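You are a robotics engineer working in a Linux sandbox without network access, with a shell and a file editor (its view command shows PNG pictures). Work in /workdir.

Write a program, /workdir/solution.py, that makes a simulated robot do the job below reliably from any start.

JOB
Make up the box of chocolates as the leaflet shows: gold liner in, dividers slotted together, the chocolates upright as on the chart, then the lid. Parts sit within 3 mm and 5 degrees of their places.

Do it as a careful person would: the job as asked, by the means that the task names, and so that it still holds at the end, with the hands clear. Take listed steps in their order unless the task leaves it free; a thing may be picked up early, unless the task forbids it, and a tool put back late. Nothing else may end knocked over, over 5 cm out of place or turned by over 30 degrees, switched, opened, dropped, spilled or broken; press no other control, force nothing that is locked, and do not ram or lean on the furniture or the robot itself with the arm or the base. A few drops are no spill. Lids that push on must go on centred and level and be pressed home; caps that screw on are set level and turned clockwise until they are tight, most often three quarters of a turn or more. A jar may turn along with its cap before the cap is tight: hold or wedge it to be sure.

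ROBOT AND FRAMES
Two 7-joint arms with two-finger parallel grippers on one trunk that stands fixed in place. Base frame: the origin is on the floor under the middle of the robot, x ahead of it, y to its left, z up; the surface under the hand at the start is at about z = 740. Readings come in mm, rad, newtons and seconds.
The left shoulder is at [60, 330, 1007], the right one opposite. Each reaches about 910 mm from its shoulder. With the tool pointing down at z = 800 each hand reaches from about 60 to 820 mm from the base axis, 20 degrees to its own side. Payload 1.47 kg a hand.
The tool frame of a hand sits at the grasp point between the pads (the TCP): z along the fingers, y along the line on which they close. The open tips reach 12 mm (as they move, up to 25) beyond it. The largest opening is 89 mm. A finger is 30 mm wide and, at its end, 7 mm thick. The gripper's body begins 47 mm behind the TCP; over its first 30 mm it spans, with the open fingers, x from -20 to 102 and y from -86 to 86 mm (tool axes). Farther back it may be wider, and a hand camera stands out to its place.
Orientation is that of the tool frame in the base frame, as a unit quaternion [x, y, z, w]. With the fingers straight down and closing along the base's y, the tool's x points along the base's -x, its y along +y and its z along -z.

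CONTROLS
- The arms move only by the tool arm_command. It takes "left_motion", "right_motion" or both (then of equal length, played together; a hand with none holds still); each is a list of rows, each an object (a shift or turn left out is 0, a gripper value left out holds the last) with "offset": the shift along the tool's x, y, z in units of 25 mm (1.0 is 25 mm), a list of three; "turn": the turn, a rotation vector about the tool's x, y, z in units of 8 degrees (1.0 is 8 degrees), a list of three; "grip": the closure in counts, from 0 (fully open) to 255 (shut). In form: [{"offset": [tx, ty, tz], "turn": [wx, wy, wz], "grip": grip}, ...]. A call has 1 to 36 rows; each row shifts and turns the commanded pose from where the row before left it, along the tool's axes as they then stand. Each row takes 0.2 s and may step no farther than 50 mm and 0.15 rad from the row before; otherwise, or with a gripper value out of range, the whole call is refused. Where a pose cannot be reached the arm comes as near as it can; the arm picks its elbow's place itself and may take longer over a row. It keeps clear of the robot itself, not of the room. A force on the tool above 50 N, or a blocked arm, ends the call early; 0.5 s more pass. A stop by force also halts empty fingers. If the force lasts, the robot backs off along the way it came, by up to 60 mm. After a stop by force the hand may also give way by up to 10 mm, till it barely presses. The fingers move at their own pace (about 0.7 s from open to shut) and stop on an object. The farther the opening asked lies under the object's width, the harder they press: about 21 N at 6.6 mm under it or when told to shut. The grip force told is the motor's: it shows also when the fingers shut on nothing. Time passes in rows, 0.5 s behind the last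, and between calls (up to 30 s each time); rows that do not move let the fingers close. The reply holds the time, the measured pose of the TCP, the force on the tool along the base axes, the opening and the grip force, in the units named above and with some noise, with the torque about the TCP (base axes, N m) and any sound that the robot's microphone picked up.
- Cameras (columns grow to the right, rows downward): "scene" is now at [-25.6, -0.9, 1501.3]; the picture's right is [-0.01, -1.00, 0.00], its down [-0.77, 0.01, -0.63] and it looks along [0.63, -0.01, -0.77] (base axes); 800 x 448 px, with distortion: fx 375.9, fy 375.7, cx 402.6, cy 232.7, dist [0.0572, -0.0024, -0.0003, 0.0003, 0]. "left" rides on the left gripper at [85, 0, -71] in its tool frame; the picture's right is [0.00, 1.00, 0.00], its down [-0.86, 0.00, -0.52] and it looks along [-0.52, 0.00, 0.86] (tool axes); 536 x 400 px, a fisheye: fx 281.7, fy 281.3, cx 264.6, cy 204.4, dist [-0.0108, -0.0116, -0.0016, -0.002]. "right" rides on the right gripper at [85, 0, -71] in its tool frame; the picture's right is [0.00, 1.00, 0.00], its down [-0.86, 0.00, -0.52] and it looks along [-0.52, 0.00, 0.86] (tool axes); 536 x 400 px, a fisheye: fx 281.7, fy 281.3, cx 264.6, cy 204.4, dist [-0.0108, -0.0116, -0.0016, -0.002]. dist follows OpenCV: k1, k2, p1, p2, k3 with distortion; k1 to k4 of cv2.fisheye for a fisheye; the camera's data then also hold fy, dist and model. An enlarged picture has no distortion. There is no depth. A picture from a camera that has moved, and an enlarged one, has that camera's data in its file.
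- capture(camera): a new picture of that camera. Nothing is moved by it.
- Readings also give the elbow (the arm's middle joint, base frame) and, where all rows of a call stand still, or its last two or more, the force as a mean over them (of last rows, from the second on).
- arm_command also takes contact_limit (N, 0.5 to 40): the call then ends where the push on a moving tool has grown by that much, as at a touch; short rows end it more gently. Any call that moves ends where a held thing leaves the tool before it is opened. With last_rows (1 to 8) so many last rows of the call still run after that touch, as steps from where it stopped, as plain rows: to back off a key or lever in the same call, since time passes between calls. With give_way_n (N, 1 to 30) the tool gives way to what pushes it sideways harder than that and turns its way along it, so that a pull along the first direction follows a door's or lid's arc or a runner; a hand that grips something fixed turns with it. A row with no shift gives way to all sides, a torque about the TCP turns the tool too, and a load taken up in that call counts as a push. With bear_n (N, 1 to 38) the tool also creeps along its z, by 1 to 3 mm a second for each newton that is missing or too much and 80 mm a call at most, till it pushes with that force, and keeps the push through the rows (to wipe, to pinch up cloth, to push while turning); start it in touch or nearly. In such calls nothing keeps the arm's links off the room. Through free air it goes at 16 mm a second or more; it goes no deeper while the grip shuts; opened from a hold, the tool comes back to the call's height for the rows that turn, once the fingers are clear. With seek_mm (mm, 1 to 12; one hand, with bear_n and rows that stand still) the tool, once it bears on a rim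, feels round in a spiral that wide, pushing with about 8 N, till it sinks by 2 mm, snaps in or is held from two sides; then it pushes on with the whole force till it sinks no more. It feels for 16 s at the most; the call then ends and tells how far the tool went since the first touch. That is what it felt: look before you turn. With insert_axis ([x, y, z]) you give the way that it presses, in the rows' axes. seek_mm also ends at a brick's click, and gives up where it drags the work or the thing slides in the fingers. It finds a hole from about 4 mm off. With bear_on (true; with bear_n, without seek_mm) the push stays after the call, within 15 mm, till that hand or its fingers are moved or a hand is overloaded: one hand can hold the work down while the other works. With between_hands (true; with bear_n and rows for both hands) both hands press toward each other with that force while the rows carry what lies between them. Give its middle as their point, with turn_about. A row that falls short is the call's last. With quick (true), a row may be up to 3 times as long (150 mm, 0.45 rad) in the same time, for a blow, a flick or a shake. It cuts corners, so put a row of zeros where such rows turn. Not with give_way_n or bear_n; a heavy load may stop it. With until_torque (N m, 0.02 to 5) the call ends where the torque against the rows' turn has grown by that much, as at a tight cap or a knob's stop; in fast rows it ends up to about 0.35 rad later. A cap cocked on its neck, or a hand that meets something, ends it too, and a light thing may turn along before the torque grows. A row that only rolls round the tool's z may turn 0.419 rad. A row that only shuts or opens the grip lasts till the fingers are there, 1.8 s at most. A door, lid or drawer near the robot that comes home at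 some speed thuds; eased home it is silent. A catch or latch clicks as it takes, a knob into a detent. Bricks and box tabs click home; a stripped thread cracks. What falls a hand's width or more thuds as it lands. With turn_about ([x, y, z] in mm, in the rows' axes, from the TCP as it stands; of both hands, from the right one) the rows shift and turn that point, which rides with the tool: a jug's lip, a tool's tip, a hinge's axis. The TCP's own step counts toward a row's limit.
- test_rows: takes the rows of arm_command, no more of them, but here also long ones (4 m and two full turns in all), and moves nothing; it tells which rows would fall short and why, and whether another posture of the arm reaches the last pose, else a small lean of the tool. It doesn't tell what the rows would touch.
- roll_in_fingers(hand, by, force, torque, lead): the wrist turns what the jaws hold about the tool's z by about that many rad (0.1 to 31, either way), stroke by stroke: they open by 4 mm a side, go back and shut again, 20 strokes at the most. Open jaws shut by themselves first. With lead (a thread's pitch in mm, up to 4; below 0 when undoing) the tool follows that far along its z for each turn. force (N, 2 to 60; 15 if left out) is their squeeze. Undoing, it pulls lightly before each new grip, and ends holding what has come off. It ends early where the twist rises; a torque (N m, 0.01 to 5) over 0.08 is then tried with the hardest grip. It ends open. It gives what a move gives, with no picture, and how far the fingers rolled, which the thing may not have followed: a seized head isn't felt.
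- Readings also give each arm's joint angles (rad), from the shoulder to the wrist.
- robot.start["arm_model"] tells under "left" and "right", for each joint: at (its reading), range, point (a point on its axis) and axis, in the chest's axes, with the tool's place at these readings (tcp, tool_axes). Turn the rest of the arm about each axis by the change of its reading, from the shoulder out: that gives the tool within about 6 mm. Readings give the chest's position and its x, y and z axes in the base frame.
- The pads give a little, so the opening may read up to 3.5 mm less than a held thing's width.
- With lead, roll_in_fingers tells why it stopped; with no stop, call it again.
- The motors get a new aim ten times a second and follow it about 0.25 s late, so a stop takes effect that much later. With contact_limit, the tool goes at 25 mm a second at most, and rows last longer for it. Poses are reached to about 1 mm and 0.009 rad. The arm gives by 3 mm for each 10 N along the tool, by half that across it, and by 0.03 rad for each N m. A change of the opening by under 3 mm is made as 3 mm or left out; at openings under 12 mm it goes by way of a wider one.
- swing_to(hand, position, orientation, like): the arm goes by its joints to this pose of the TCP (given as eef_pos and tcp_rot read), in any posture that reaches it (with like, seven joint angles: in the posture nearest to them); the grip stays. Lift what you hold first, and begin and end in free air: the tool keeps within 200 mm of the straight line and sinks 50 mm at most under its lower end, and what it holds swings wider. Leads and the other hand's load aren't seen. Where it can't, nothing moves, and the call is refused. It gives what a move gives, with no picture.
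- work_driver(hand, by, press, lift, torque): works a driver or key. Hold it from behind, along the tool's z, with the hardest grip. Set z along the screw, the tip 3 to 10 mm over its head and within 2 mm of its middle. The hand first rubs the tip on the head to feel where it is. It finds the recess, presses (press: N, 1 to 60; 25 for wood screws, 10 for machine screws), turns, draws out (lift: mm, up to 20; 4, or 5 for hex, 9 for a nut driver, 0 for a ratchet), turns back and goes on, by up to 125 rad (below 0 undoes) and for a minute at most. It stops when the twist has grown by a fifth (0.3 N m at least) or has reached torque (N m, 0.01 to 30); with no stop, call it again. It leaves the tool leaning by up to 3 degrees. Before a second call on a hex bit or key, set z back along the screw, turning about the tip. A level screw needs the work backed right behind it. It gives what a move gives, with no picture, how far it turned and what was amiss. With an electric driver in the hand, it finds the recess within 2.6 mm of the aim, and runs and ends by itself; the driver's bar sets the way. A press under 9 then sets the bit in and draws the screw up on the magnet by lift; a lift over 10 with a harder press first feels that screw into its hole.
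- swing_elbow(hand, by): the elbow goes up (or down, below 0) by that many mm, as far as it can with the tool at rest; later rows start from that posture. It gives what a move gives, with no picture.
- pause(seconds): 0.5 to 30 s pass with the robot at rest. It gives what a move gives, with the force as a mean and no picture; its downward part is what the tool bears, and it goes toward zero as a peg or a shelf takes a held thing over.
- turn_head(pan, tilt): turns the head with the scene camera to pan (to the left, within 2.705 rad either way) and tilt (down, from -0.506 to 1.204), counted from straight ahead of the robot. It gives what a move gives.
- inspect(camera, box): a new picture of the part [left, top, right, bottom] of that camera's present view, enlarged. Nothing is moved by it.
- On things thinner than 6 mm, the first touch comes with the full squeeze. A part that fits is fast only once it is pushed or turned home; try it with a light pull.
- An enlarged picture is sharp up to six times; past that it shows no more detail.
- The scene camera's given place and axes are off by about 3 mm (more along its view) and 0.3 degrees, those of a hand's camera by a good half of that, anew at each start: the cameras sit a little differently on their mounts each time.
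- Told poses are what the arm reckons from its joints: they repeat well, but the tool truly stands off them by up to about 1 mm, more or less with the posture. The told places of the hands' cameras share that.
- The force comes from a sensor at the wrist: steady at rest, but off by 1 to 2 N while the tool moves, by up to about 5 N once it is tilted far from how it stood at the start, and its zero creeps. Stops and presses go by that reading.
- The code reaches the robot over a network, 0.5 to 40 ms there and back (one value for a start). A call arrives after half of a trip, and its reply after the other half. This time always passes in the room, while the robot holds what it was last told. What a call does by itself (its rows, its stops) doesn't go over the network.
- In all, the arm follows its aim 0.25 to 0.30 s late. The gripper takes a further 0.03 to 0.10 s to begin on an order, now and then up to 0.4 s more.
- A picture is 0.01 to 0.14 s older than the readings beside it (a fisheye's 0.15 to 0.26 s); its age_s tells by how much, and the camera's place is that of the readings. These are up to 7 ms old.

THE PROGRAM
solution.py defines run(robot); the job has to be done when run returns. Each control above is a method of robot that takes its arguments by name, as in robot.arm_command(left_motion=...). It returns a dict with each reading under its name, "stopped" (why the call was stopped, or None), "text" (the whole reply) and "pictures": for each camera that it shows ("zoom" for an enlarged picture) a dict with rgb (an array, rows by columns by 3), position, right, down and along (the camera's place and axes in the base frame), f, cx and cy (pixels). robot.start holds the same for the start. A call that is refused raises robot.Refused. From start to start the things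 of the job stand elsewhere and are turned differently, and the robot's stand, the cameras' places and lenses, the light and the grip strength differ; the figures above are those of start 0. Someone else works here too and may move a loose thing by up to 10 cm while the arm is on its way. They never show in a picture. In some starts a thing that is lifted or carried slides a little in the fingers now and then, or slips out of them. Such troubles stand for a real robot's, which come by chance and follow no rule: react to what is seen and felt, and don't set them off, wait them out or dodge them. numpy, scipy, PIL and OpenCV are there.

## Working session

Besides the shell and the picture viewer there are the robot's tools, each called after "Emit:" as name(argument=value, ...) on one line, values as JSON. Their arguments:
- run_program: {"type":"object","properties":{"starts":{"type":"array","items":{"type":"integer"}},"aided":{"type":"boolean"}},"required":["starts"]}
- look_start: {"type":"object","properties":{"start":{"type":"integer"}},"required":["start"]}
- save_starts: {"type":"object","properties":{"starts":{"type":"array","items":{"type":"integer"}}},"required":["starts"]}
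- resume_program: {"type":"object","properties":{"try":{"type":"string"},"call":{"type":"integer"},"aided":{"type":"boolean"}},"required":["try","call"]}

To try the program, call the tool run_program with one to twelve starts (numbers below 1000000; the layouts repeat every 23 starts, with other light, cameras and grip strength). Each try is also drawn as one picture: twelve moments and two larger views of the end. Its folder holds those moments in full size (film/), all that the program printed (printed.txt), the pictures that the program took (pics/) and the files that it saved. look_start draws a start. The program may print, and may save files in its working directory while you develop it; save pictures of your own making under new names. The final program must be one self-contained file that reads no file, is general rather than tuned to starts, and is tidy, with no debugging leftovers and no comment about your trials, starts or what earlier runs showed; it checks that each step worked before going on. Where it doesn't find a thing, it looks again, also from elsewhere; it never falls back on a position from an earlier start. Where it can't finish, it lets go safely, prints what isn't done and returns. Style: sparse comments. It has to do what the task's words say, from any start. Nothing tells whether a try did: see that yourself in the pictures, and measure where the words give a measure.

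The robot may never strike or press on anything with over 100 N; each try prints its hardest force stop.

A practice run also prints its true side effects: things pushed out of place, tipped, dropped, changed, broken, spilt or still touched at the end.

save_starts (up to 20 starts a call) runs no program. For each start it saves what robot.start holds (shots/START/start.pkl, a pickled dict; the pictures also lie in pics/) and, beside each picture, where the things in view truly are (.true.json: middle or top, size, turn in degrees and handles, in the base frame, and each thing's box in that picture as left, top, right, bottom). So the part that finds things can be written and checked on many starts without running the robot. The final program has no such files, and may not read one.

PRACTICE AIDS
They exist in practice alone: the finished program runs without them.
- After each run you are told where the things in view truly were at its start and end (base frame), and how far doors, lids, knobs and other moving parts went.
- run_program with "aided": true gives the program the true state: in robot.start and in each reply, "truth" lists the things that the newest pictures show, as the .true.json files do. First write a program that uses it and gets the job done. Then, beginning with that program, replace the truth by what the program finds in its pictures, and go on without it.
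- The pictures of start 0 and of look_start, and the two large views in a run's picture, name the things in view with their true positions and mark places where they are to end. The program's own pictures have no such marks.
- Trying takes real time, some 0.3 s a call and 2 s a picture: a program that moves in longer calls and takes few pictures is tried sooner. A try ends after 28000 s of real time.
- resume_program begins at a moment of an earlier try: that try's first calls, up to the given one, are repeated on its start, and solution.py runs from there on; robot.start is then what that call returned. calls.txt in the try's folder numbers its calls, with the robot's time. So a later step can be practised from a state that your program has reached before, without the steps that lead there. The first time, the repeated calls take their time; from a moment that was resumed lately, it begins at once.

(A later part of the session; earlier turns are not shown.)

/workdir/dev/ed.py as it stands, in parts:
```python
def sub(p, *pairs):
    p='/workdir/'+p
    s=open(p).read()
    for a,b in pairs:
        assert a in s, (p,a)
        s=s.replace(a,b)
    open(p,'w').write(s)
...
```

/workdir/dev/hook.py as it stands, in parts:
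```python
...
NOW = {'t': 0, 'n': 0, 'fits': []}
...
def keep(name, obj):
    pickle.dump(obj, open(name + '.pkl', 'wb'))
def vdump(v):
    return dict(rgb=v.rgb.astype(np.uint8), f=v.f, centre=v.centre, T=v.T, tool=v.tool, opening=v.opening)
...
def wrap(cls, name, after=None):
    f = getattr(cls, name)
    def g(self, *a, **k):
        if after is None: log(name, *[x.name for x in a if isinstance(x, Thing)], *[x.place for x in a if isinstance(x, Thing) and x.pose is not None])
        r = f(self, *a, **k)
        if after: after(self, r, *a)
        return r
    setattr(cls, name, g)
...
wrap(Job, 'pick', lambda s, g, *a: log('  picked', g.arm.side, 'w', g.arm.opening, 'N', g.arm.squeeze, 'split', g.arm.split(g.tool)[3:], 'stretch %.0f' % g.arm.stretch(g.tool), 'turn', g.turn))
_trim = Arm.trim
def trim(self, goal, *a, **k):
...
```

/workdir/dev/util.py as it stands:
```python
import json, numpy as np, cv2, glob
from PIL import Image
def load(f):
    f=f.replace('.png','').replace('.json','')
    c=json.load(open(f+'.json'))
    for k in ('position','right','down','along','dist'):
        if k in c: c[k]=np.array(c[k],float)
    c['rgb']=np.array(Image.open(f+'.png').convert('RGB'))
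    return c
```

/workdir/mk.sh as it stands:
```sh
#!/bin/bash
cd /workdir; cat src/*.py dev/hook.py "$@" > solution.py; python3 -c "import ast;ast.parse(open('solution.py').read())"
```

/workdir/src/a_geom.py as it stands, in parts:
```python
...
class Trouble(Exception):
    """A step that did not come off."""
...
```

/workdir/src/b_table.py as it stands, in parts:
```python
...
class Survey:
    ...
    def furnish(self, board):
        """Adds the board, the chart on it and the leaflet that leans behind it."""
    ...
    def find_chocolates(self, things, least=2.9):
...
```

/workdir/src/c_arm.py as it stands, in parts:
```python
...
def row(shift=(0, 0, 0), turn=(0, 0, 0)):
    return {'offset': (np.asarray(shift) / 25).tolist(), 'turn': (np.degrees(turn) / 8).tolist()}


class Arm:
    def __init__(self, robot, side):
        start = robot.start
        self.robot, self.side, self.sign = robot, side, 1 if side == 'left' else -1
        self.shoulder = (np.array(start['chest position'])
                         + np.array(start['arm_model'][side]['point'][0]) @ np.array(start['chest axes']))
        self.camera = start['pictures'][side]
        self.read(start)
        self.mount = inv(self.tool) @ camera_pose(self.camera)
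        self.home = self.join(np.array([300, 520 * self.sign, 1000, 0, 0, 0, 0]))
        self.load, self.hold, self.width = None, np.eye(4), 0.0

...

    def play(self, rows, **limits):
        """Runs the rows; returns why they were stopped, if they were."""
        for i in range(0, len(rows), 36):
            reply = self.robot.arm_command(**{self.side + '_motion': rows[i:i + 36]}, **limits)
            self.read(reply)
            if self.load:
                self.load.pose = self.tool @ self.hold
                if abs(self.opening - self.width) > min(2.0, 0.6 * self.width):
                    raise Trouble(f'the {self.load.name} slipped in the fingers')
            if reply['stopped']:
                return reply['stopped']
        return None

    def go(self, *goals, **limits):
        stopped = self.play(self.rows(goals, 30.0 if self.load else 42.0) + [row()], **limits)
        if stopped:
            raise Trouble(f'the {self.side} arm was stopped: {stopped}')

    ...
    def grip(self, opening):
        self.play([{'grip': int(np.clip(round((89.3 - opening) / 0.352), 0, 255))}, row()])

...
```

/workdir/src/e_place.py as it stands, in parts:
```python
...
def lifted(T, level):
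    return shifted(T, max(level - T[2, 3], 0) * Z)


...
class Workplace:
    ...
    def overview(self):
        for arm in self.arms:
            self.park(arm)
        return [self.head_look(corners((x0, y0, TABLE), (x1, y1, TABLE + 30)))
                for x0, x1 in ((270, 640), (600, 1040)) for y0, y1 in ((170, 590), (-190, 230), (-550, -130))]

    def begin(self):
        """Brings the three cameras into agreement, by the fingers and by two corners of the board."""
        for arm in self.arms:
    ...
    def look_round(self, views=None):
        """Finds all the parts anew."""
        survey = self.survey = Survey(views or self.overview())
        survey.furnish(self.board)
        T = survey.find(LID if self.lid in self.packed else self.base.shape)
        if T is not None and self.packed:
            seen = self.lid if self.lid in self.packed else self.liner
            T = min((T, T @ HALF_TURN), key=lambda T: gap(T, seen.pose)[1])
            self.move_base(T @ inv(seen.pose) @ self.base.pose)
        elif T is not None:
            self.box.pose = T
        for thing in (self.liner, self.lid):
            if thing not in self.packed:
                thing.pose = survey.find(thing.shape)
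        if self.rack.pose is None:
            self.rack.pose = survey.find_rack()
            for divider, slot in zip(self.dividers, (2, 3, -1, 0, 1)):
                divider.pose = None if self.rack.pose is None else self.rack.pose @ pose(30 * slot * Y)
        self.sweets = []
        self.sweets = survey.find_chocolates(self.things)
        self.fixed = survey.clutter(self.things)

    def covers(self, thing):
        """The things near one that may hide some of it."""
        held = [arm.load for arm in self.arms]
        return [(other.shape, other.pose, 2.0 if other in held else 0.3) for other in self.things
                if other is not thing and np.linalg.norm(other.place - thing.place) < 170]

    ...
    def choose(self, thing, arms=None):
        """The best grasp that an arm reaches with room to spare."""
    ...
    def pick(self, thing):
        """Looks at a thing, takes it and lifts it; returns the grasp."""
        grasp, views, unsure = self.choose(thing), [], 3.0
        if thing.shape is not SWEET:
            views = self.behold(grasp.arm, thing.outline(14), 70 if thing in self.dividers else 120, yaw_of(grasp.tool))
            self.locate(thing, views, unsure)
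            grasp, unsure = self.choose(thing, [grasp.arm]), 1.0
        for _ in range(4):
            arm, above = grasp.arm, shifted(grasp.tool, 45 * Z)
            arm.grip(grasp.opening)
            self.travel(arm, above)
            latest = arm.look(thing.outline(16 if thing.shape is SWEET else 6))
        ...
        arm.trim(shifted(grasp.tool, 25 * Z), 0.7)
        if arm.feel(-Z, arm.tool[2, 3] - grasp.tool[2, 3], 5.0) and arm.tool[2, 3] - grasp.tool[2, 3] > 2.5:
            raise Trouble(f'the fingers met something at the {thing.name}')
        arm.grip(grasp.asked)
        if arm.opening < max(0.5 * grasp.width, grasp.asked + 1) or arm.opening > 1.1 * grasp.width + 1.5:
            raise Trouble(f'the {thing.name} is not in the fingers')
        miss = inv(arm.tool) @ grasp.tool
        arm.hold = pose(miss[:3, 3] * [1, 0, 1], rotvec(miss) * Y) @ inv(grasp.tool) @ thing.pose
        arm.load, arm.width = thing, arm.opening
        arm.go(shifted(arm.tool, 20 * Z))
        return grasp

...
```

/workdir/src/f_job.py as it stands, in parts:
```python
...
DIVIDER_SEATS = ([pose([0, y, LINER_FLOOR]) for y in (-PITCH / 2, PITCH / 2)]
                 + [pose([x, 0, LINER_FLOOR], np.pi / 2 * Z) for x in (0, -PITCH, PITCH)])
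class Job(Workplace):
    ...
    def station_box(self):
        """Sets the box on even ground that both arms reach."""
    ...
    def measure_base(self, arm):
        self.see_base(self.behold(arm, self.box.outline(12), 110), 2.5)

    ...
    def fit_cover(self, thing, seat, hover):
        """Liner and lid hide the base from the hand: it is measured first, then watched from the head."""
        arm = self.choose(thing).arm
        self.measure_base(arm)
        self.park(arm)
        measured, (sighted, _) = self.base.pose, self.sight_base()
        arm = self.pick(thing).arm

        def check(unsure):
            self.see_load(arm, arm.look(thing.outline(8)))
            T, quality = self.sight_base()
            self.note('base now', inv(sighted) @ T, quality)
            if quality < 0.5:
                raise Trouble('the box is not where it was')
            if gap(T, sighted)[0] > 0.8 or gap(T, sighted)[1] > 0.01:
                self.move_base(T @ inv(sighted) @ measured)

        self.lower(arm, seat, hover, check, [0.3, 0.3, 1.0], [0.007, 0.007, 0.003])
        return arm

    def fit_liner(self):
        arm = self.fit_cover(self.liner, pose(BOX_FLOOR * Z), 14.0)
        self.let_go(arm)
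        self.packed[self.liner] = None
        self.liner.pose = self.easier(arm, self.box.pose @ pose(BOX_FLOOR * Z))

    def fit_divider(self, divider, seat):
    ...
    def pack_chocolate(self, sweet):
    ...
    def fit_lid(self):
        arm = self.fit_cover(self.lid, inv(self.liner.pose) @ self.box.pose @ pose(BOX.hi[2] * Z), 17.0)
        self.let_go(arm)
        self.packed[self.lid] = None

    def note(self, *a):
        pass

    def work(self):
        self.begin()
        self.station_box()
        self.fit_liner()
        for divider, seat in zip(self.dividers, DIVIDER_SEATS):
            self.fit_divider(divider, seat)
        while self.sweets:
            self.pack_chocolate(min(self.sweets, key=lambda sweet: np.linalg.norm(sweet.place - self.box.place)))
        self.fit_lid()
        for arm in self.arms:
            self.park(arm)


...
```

```bash
cd /workdir && cat src/b_sweet.py src/b_table.py; cat dev/ed.py dev/lg.sh dev/lib.py
```

```text
# ---------------------------------------------------------------- the pose and kind of a chocolate

# Colours as (log red/green, log green/blue, log brightness beside its surroundings), with their spreads.
BROWN, CREAM = ((0.27, 0.25, -0.72), (0.11, 0.12, 0.36)), ((0.13, 0.25, 0.15), (0.08, 0.11, 0.3))
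DOMES = {'raspberry': (((1.05, 0.03, 0.0), (0.22, 0.14, 0.4)), 0.1), 'white': (CREAM, 0.0),
         'green tea': (((-0.1, 0.75, -0.1), (0.11, 0.17, 0.4)), 0.0), 'dark': (BROWN, 0.3),
         'gold foil': (((0.3, 1.0, 0.0), (0.11, 0.24, 0.5)), 0.05),
         'strawberry': (((0.52, -0.06, 0.1), (0.13, 0.13, 0.35)), 0.2)}
KINDS = list(DOMES)
HEIGHT, RADIUS = 21.0, 13.5
PRE, FAINT, WEDGE, BASE, EPS, RIM, TEX, TEX0 = 1.0, 0.06, 3.0, 0.3, 0.4, 14.0, 2.5, 0.45


def hues(rgb):
    light = np.log(rgb + 12)
    return np.stack([light[..., 0] - light[..., 1], light[..., 1] - light[..., 2], light.max(-1)], -1)


def density(colours, middle, spread):
    return np.exp(-0.5 * (((colours - np.float32(middle)) / np.float32(spread)) ** 2).sum(-1)) / (15.75 * np.prod(spread))


def density_like(colours, samples):
    """How common each colour is among the samples, or among these in shadow."""
    cell = np.array([0.028, 0.028, 0.12])
    counts = np.zeros((72, 72, 32))
    index = np.clip((colours.reshape(-1, 3) + [0.4, 0.5, 2.4]) / cell, 0, np.array(counts.shape) - 1)
    for shade, share in ((0, 0.6), (3, 0.27), (5, 0.13)):
        at = np.maximum(np.rint(index[samples.ravel()]).astype(int) - [0, 0, shade], 0)
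        np.add.at(counts, tuple(at.T), share / max(len(at), 1) / cell.prod())
    return ndimage.map_coordinates(ndimage.gaussian_filter(counts, 1.0), index.T, order=1).reshape(samples.shape)


@functools.cache
def outlines(depth):
    """For each angle (3 degrees apart) between a chocolate's axis and the way to the camera, as complex numbers:
    its whole outline, that of the part in front (dome or cup), and where the second stands apart from the first."""
    circle = np.exp(2j * np.pi * np.arange(40) / 40)
    cup = [(11.5, -10.5), (RIM, 1.1)]
    dome = [(12.85 * np.cos(a), 2.5 + 7.8 * np.sin(a)) for a in np.radians(np.arange(-10, 90, 10))]

    def hull(rings, a):
        r, z = np.array(rings).T[..., None]
        x, y = r * circle.real, r * circle.imag
        p = (x * np.cos(a) + z * np.sin(a) + 1j * y) * depth / (depth + x * np.sin(a) - z * np.cos(a))
        p = p.ravel()[cv2.convexHull(np.float32([p.real.ravel(), p.imag.ravel()]).T.copy(), returnPoints=False)[:, 0]]
        p = np.append(p, p[0])
        way = np.append(0, np.cumsum(abs(np.diff(p))))
        return np.interp(np.linspace(0, way[-1], 48, endpoint=False), way, p)

    angles = np.radians(np.arange(0, 181, 3))
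    whole = np.array([hull(cup + dome, a) for a in angles])
    front = np.array([hull(dome if a < np.pi / 2 else cup, a) for a in angles])
    side = unit_complex(np.roll(whole, -1, 1) - whole)[:, None]
    inside = ((front[:, :, None] - whole[:, None]) * side.conj()).imag.min(2)
    return whole, front, np.clip(inside / 1.5, 0, 1)


def unit_complex(z):
    return z / np.maximum(abs(z), 1e-9)


class Patch:
    """The part of a picture round a chocolate, seen straight on, with its edges and colours."""
    PIXEL, SIZE = 0.4, 140

    def __init__(self, view, centre):
        self.place, self.depth = view.place, np.linalg.norm(centre - view.place)
        along = unit(centre - view.place)
        right = unit(np.cross(view.T[:3, 1], along))
        self.axes = np.stack([right, np.cross(along, right), along], 1)
        grid = (np.arange(self.SIZE) - (self.SIZE - 1) / 2) * self.PIXEL
        points = centre + grid[None, :, None] * right + grid[:, None, None] * self.axes[:, 1]
        uv = view.project(points)
        scale = view.f / self.depth
        rgb = view.sample(uv, cv2.GaussianBlur(view.rgb, (0, 0), max(0.5, 0.2 * scale)))
        seen = view.inside(uv, 0) & ~np.kron(view.hidden(points[1::4, 1::4], 1.0), np.ones((4, 4), bool))
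        colours = hues(rgb)
        around = seen & (abs(np.hypot(grid[:, None], grid) - 23) < 4)
        colours[..., 2] -= np.median(colours[around, 2]) if around.any() else 5.0
        cream = density(colours, *CREAM)
        parts = [density(colours, *BROWN)]
        parts += [density(colours, *colour) * (1 - trim) + cream * trim for colour, trim in DOMES.values()]
        gy, gx = np.gradient(cv2.GaussianBlur(np.log(rgb + 12), (0, 0), PRE), axis=(0, 1))
        steep = (gx * gx + gy * gy).sum(-1)
        weight = seen / (steep + (FAINT * min(1.0, 0.3 * scale + 0.2)) ** 2)
        self.lines = np.float32(np.stack([(gx * gx - gy * gy).sum(-1) * weight, 2 * (gx * gy).sum(-1) * weight, seen], -1))
        odds = np.log((np.stack(parts, -1) + EPS) / (np.minimum(density_like(colours, around), 20)[..., None] + EPS))
        odds[..., 1 + KINDS.index('dark')] += TEX * (np.minimum(steep * weight, 0.8) - TEX0)
        self.sums = np.float32(np.cumsum(odds * seen[..., None], 1) - odds * seen[..., None] / 2) * self.PIXEL
        self.outlines = outlines(round(1.1 ** round(np.log(self.depth) / np.log(1.1))))

    def blur(self, mm):
        self.maps = [cv2.GaussianBlur(self.lines, (0, 0), mm / self.PIXEL) * np.float32([1 + mm, 1 + mm, 1]),
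                     self.sums[..., :4].copy(), self.sums[..., 4:].copy()]

    def trace(self, line):
        """Along a closed line: how well each piece lies on an edge, and the sums of the odds within it."""
        step = (np.roll(line, -1, 1) - np.roll(line, 1, 1)) / 2
        uv = np.float32(np.stack([line.real, line.imag], -1) / self.PIXEL + (self.SIZE - 1) / 2)
        lines, *sums = [cv2.remap(m, uv, None, cv2.INTER_LINEAR, borderMode=cv2.BORDER_REPLICATE) for m in self.maps]
        across = -step ** 2 / abs(step)
        on = across.real * lines[..., 0] + across.imag * lines[..., 1] - BASE * abs(step) * lines[..., 2]
        return on, np.einsum('ij,ijk->ik', step.imag, np.concatenate(sums, -1))

    def score(self, centres, axes):
        """For each pose: how well it lies on the edges, and how well the colours suit each kind."""
        c, a = (centres - self.place) @ self.axes, axes @ self.axes
        facing = -(a * unit(c)).sum(1)
        a = a + facing[:, None] * unit(c)
        index = np.rint(np.degrees(np.arccos(np.clip(facing, -1, 1))) / 3).astype(int)
        turn, middle = [(v * self.depth / c[:, 2])[:, None] for v in (unit_complex(a[:, 0] + 1j * a[:, 1]), c[:, 0] + 1j * c[:, 1])]
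        whole, front, apart = (table[index] for table in self.outlines)
        (outer, whole), (inner, front) = self.trace(middle + turn * whole), self.trace(middle + turn * front)
        colour = np.where(index[:, None] < 30, front[:, 1:] + (whole - front)[:, :1], front[:, :1] + (whole - front)[:, 1:])
        return (outer.sum(1) + (inner * apart).sum(1)) / 90, colour / 600


class Chocolate(Thing):
    def __init__(self, centre, axis=Z, kind=None, quality=0.0):
        super().__init__(SWEET, pose(centre, unit(np.cross(Z, axis) + 1e-9 * X) * angle(Z, axis)), 'chocolate')
        self.kind, self.quality = kind, quality


def fit_chocolate(views, centre, spread, axis=None, lean=0.2, count=700):
    """Fits a chocolate near centre (spread: mm along x, y, z); with no axis given it may lie any way."""
    patches = [Patch(view, centre) for view in views]
    spread = np.array(spread, float)
    centres = centre + RANDOM.normal(size=(2 * count, 3)) * spread
    if axis is None:
        axes = unit(RANDOM.normal(size=centres.shape) + 3 * Z * (RANDOM.random((2 * count, 1)) < 0.3))
    else:
        axes = unit(axis + lean * RANDOM.normal(size=centres.shape))
    for blur, keep in ((1.5, 60), (1.1, 40), (0.8, 25), (0.5, 15), (0.35, 10), (0.3, 6), (0.3, 1)):
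        for patch in patches:
            patch.blur(blur)
        edge, colour = (np.mean(v, 0) for v in zip(*[patch.score(centres, axes) for patch in patches]))
        value = WEDGE * edge + colour.max(1)
        prior = 0.02 * (((centres - centre) / spread) ** 2).sum(1)
        if axis is not None:
            prior += 0.04 * (1 - axes @ axis) / lean ** 2
        best = np.argsort(prior - value)[:keep]
        if keep > 1:
            parents = np.concatenate([best, RANDOM.choice(best, count)])
            noise = RANDOM.normal(size=(2, len(parents), 3)) * RANDOM.random((len(parents), 1)) * blur
            noise[:, :keep] = 0
            centres = centres[parents] + noise[0] * np.minimum(spread, [1.5, 1.5, 2.5])
            axes = unit(axes[parents] + noise[1] * min(lean, 0.25) * 1.5)
    i = best[0]
    second, first = np.sort(colour[i])[-2:]
    found = Chocolate(centres[i], axes[i], KINDS[colour[i].argmax()] if first - second > 0.15 else None, value[i])
    found.edge, found.colour = edge[i], colour[i]
    return found


# ---------------------------------------------------------------- the table, seen from the head

def band(value, lo, hi, soft=0.06):
    return np.clip(np.minimum(value - lo, hi - value) / soft + 0.5, 0, 1)


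def match(image, pattern, reach, yaws):
    """Where and at what yaw a pattern (a function of its own x and y) lies best on a map."""
    image = cv2.resize(np.float32(image), None, fx=0.5, fy=0.5, interpolation=cv2.INTER_AREA)
    u, v = np.mgrid[-reach:reach + 1:4, -reach:reach + 1:4]
    best = (-np.inf,)
    for yaw in yaws:
        kernel = np.float32(pattern(u * np.cos(yaw) + v * np.sin(yaw), v * np.cos(yaw) - u * np.sin(yaw)))
        response = cv2.filter2D(image, -1, kernel / np.maximum(kernel, 0).sum(), borderType=cv2.BORDER_CONSTANT)
        i, j = np.unravel_index(response.argmax(), response.shape)
        best = max(best, (response[i, j], i, j, yaw))
    return MAP[2 * best[1], 2 * best[2]] + [1, 1, 0], best[3], best[0]


def oblong(length, width, border):
    def pattern(x, y):
        beyond = np.maximum(abs(x) - length / 2, abs(y) - width / 2)
        return np.where(beyond < 0, 1.0, -1.5 * (beyond < border))
    return pattern


def ribboned(x, y):
    return np.where(np.minimum(abs(x), abs(y)) < 4.5, -5.0, 1.0) * (abs(x) < 88) * (abs(y) < 66)


def barred(x, y):
    return np.cos(y * np.pi / 15) * (abs(x) < 60) * (abs(y) < 53) - 0.3 * (abs(abs(y) - 60) < 6) * (abs(x) < 60)


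def smooth(image, mm):
    return cv2.GaussianBlur(np.float32(image), (0, 0), mm / CELL)


class Survey:
    """A map of the table made from enlarged pictures of the head's camera."""

    def __init__(self, views):
        self.views, self.eye = views, views[0].place
        self.rgb, best = np.zeros(MAP.shape, np.float32), np.zeros(MAP.shape[:2])
        for view in views:
            uv = view.project(MAP)
            margin = np.minimum(uv, view.size - 1 - uv).min(-1)
            rgb, shared = view.sample(uv, cv2.GaussianBlur(view.rgb, (0, 0), 1.0)), (margin > 0) & (best > 0)
            if shared.sum() > 100:
                rgb *= np.median((self.rgb[shared] + 1) / (rgb[shared] + 1), 0)
            self.rgb[margin > best], best = rgb[margin > best], np.maximum(best, margin)
        self.colours = hues(self.rgb)
        self.colours -= np.median(self.colours[(best > 0) & (abs(self.colours[..., :2]).max(-1) < 0.25)], 0)
        self.red, self.yellow, self.light = np.moveaxis(self.colours, -1, 0)
        self.grey = band(self.red, -0.17, 0.11) * band(self.yellow, -0.25, 0.19)
        self.open = best > 12

    def seen_at(self, point, z):
        """The place of something at height z that shows at this point of the map."""
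        return self.eye + (point - self.eye) * (z - self.eye[2]) / (point[2] - self.eye[2])

    def covered(self, things, grow=0.0):
        mask = np.zeros(MAP[::2, ::2].shape[:2], bool)
        for thing in things:
            outline = apply(thing.pose, corners(thing.shape.lo - grow, thing.shape.hi + grow))
            outline = self.eye + (outline - self.eye) * (MAP[0, 0, 2] - self.eye[2]) / (outline[:, 2:] - self.eye[2])
            outline = np.int32(np.rint((outline[:, 1::-1] - MAP[0, 0, 1::-1]) / CELL / 2))
            mask |= cv2.fillConvexPoly(np.zeros(mask.shape, np.uint8), cv2.convexHull(outline), 1) > 0
        return mask.repeat(2, 0).repeat(2, 1)

    def find_board(self):
        wood = band(self.red, 0.09, 0.36) * band(self.yellow, 0.17, 0.55)
        point, yaw, score = match(wood - self.grey, oblong(344, 860, 24), 520, np.radians(np.arange(-9, 10, 1.5)))
        if score < 0.5:
            raise Trouble("the wooden board doesn't show")
        T = pose(self.seen_at(point, TABLE + 6) - 6 * Z, yaw * Z)
        return fit(self.views, BOARD, T, [4, 4, 4, 0.005, 0.005, 0.01])[0]

    def furnish(self, board):
        """Adds the board, the chart on it and the leaflet that leans behind it."""
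        self.board, self.leaflet = Thing(BOARD, board), Thing(LEAFLET, board @ pose(184 * X, 0.58 * Y))
        self.ground = np.maximum(self.board.top(), TABLE)
        paper = self.grey * ndimage.binary_erosion(self.covered([self.board]), iterations=4)
        point, yaw, score = match(paper, oblong(*(CHART.hi - CHART.lo)[:2], 10), 128, np.radians(np.arange(0, 180, 3)))
        if score > 0.3:
            self.ground = np.maximum(self.ground, Thing(CHART, pose(self.seen_at(point, TABLE + 10), yaw * Z)).top())
        self.dev = score, point, yaw
        self.open &= ~self.covered([Thing(LEAFLET, self.leaflet.pose @ pose(35 * Z))])

    def clutter(self, things):
        """A map of heights for all that is neither bare table nor one of the things."""
        other = (smooth(self.grey, 2) < 0.5) & ~self.covered([self.board, self.leaflet], 8) & ~self.covered(things, 8)
        other = ndimage.grey_opening(ndimage.grey_closing(other | ~self.open & ~self.covered([self.leaflet]), 9), 5)
        depth = CELL * ndimage.distance_transform_edt(other)
        return np.maximum.reduce([self.ground, self.leaflet.top(), other * (TABLE + np.minimum(10 + 1.5 * depth, 45))])

    def rests(self, shape, point, yaw):
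        """The poses in which a flat-bottomed thing may lie there; over an edge it may tip or not."""
        spots = np.stack(np.meshgrid(*[np.linspace(shape.lo[i], shape.hi[i], 25) for i in (0, 1)], 0), -1).reshape(-1, 3)
        ground, planes = self.ground[cells(apply(pose(point, yaw * Z), spots))], []
        for weight in (0 * X, 25 * X, -25 * X, 25 * Y, -25 * Y):
            plane = optimize.linprog(weight + Z, -(spots + Z), -ground, bounds=(None, None)).x
            if all(abs(plane - other)[:2].max() > 0.02 for other in planes):
                planes.append(plane)
        return [pose([*point[:2], c], yaw * Z) @ pose(turn=[b, -a, 0]) for a, b, c in planes]

    def find(self, shape):
        """The pose of the box, the liner or the lid; None if it doesn't show."""
        if shape is LINER:
            image = band(self.yellow, 0.6, 2, 0.12) * band(self.red, 0.08, 0.55)
        else:
            image = band(self.red, 0.72, 2, 0.2)
        if shape is BOX:
            image = ndimage.grey_opening(image, 9) - 2 * (ndimage.grey_closing(image, 17) - image)
        size = shape.hi - shape.lo
        pattern = ribboned if shape is LID else oblong(size[0] + 4, size[1] + 4, 12)
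        point, yaw, score = match(image * self.open, pattern, 132, np.radians(np.arange(0, 180, 3)))
        fits, rise = [], 20 if shape is LID else size[2] / 2
        for T in self.rests(shape, self.seen_at(point, TABLE + 6 + rise), yaw):
            T[:2, 3] = self.seen_at(point, T[2, 3] + rise)[:2]
            fits.append(fit(self.views, shape, T, [4, 4, 0.5, 0.006, 0.006, 0.04]))
        T, quality = max(fits, key=lambda result: result[1])
        return T if score > 0.35 and quality > 0.5 else None

    def find_rack(self):
        """The pose of the rack, by the middle one of its three pink dividers; the white ones lie along its y."""
        pink = band(self.red, 0.33, 0.85, 0.1) * band(self.yellow, -0.4, 0.12, 0.1)
        point, yaw, score = match(pink * self.open, barred, 92, np.radians(np.arange(0, 180, 3)))
        line = np.outer(np.arange(-78, 79, 2), X) + 60 * Y
        T = min((pose(point, turn * Z) for turn in (yaw, yaw + np.pi)), key=lambda T: self.yellow[cells(apply(T, line))].mean())
        T[:3, 3] = self.seen_at(point, self.ground[cells(point)] + 17) - 12 * Z
        return T if score > 0.4 else None

    def blobs(self, things):
        """Places where a patch of a chocolate's colour and size has a dark cup on its near side."""
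        coarse = np.uint8(np.clip(self.light[::2, ::2] * 70 + 128, 0, 255))
        light = self.light - (cv2.medianBlur(coarse, 15).repeat(2, 0).repeat(2, 1) - 128.0) / 70
        dark = np.clip(-2 * light - 0.4, 0, 1) * band(self.red, -0.1, 0.6, 0.2)
        cup = smooth(dark, 3)[cells(MAP + 17 * unit((self.eye - MAP) * [1, 1, 0]))]
        cup *= self.open & ~self.covered(things, 1)
        found, places = [], []
        for kind, ((middle, spread), _) in DOMES.items():
            like = np.exp(-0.5 * (((self.colours[..., :2] + 0.05 - middle[:2]) / np.add(spread[:2], 0.08)) ** 2).sum(-1))
            like = smooth(like * (dark if kind == 'dark' else band(light, -0.05 if kind == 'white' else -0.6, 2, 0.4)), 6)
            value = cup * (like - (0.3 if kind == 'white' else 0.7) * smooth(like, 17))
            peaks = (value == ndimage.maximum_filter(value, 11)) & (value > 0.03)
            found += sorted(zip(value[peaks], map(tuple, MAP[peaks])), reverse=True)[:20]
        for _, point in sorted(found, reverse=True):
            if all(np.linalg.norm(point - other) > 9 for other in places):
                places.append(np.array(point))
        return places

    def find_chocolates(self, things, least=2.9):
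        fits, found = [], []
        for point in self.blobs(things):
            centre = self.seen_at(point, self.ground[cells(point)] + 14) - 3.5 * Z
            view = max(self.views, key=lambda v: np.minimum(v.project(centre), v.size - v.project(centre)).min())
            fits.append(fit_chocolate([view], centre, [3, 3, 0.5], Z, 0.15, 200))
        for sweet in sorted(fits, key=lambda sweet: -sweet.quality):
            if sweet.quality > least and all(np.linalg.norm(sweet.place - other.place) > 21 for other in found):
                found.append(Chocolate(sweet.place, Z, sweet.kind, sweet.quality))
        return found
def sub(p, *pairs):
    p='/workdir/'+p
    s=open(p).read()
    for a,b in pairs:
        assert a in s, (p,a)
        s=s.replace(a,b)
    open(p,'w').write(s)
def between(p,a,b,new):
    p='/workdir/'+p
    s=open(p).read(); i=s.index(a); j=s.index(b,i) if b else len(s)
    open(p,'w').write(s[:i]+new+s[j:])
#!/bin/bash
# lg.sh RUNDIR-prefix [from-pattern] : log without fits
for d in /workdir/runs/$1*; do echo "== $d"; sed -n "/${2:-.}/,\$p" $d/log.txt | grep -v "^ *File\|^    [ ~^]*$\|${3:-fit #}" | sed 's/stopped in row \([0-9]*\) ([a-z]* hand): the force on the tool changed by as much as was asked; the commanded[^[]*/touch \1 /' | cut -c1-170; done
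import sys; sys.path.insert(0,'/workdir/dev')
import glob,types,time,pickle,json,os
from util import *; from draw import *
S=types.ModuleType('S'); exec(compile(''.join(open(f).read() for f in sorted(glob.glob('/workdir/src/*.py'))),'S','exec'),S.__dict__)
np.set_printoptions(precision=2,suppress=True,linewidth=220)
def vload(d):
    v=S.View.__new__(S.View); v.__dict__.update(d); v.rgb=d['rgb'].astype(np.float32); v.size=np.array(v.rgb.shape[1::-1]); return v
def data(run,name='data'):
    return pickle.load(open(glob.glob(f'/workdir/runs/{run}*/{name}.pkl')[0],'rb'))
def show(T):
    return '%s %s' % (np.round(T[:3, 3], 2), np.round(np.degrees(S.rotvec(T)), 2))
def truth(layout):
    seen={}
    for f in glob.glob(f'/workdir/shots/{layout%23}/pics/*.true.json'):
        for t in json.load(open(f))['things']: seen[(t['name'],tuple(t['centre']))]=t
    return [seen[k] for k in sorted(seen)]
RUNS=sorted(glob.glob('/workdir/runs/01[123]*/data.pkl'),key=lambda f:int(f.split('start')[1].split('/')[0])%23)
```

View /workdir/start0/pics/000_scene.png

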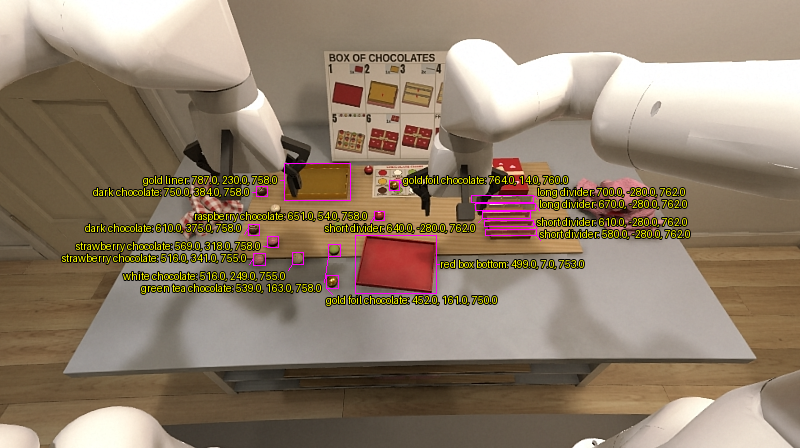

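```bash
cd /workdir/dev && cat > p1.py <<'EOF'
from ed import *
sub('src/f_job.py', ("""    def work(self):
        self.begin()
        self.station_box()
        self.fit_liner()
        for divider, seat in zip(self.dividers, DIVIDER_SEATS):
            self.fit_divider(divider, seat)
        while self.sweets:
            self.pack_chocolate(min(self.sweets, key=lambda sweet: np.linalg.norm(sweet.place - self.box.place)))
        self.fit_lid()
""", """    def next_chocolate(self):
        held = [arm.load for arm in self.arms if arm.load]
        if not held + self.sweets:
            raise Trouble("the next chocolate doesn't show")
        self.pack_chocolate(min(held or self.sweets, key=lambda sweet: np.linalg.norm(sweet.place - self.box.place)))

    def attempt(self, step, *arguments):
        for count in range(4):
            try:
                if count:
                    self.recover()
                return step(*arguments)
            except Trouble as trouble:
                self.note('TROUBLE', trouble)
        raise Trouble('no way on')

    def work(self):
        self.begin()
        self.attempt(self.station_box)
        self.attempt(self.fit_liner)
        for divider, seat in zip(self.dividers, DIVIDER_SEATS):
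            try:
                self.attempt(self.fit_divider, divider, seat)
            except Trouble:
                self.recover()
        for _ in range(30):
            if sum(index is not None for index in self.packed.values()) < 12:
                self.attempt(self.next_chocolate)
        self.attempt(self.fit_lid)
"""),
("""        arm = self.choose(thing).arm
        self.measure_base(arm)
""", """        idle = [arm for arm in self.arms if not arm.load]
        arm = idle[0] if len(idle) == 1 else self.choose(thing).arm
        self.measure_base(arm)
"""))
sub('src/e_place.py', ("""        grasp, views, unsure = self.choose(thing), [], 3.0
""", """        for arm in self.arms:
            if arm.load is thing:
                return arm.grasp
        if thing.pose is None:
            raise Trouble(f"the {thing.name} doesn't show")
        grasp, views, unsure = self.choose(thing), [], 3.0
"""),
("arm.load, arm.width = thing, arm.opening", "arm.load, arm.grasp, arm.width = thing, grasp, arm.opening"),
("""            if thing not in self.packed:
                thing.pose""", """            if thing not in self.packed and thing not in held:
                thing.pose"""),
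("""        survey.furnish(self.board)
""", """        survey.furnish(self.board)
        held = [arm.load for arm in self.arms]
"""),
("""        elif T is not None:
            self.box.pose = T
""", """        elif T is not None and self.box not in held:
            self.box.pose = T
"""),
("""        self.sweets = []
        self.sweets = survey.find_chocolates(self.things)
""", """        self.sweets = [sweet for sweet in self.sweets if sweet in held]
        self.sweets += survey.find_chocolates(self.things)
"""),
("""    def covers(self, thing):""", """    def recover(self):
        \"\"\"Draws the hands back, with what they still hold, and looks at the table again.\"\"\"
        for arm in self.arms:
            arm.play([row(), row()], watch=False)
            if not arm.holds():
                arm.load = None
                arm.grip(arm.opening + 7)
            arm.go(lifted(arm.tool, min(arm.tool[2, 3] + 50, 850)))
        self.look_round()

    def covers(self, thing):"""))
sub('src/c_arm.py', ("def play(self, rows, **limits):", "def play(self, rows, watch=True, **limits):"),
("if abs(self.opening - self.width) > min(2.0, 0.6 * self.width):", "if watch and not self.holds():"),
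("    def play(self", """    def holds(self):
        return self.load is not None and abs(self.opening - self.width) < min(2.0, 0.6 * self.width)

    def play(self"""),
("self.load, self.hold, self.width = None, np.eye(4), 0.0", "self.load, self.grasp, self.hold, self.width = None, None, np.eye(4), 0.0"))
sub('dev/hook.py', ("_trim = Arm.trim", """def _kept(s, r, *a):
    NOW['sv'] = NOW.get('sv', 0) + 1
    keep('survey%d' % NOW['sv'], dict(views=[vdump(v) for v in s.survey.views], board=s.board, things=[(t.name, t.pose, t in s.packed) for t in s.things]))
wrap(Job, 'look_round', _kept)
_trim = Arm.trim"""))
EOF
python3 p1.py && cd .. && ./mk.sh; nproc; df -h /workdir | tail -1
```

```text
2
/dev/vda        252G  2.9G   79G   4% /
```

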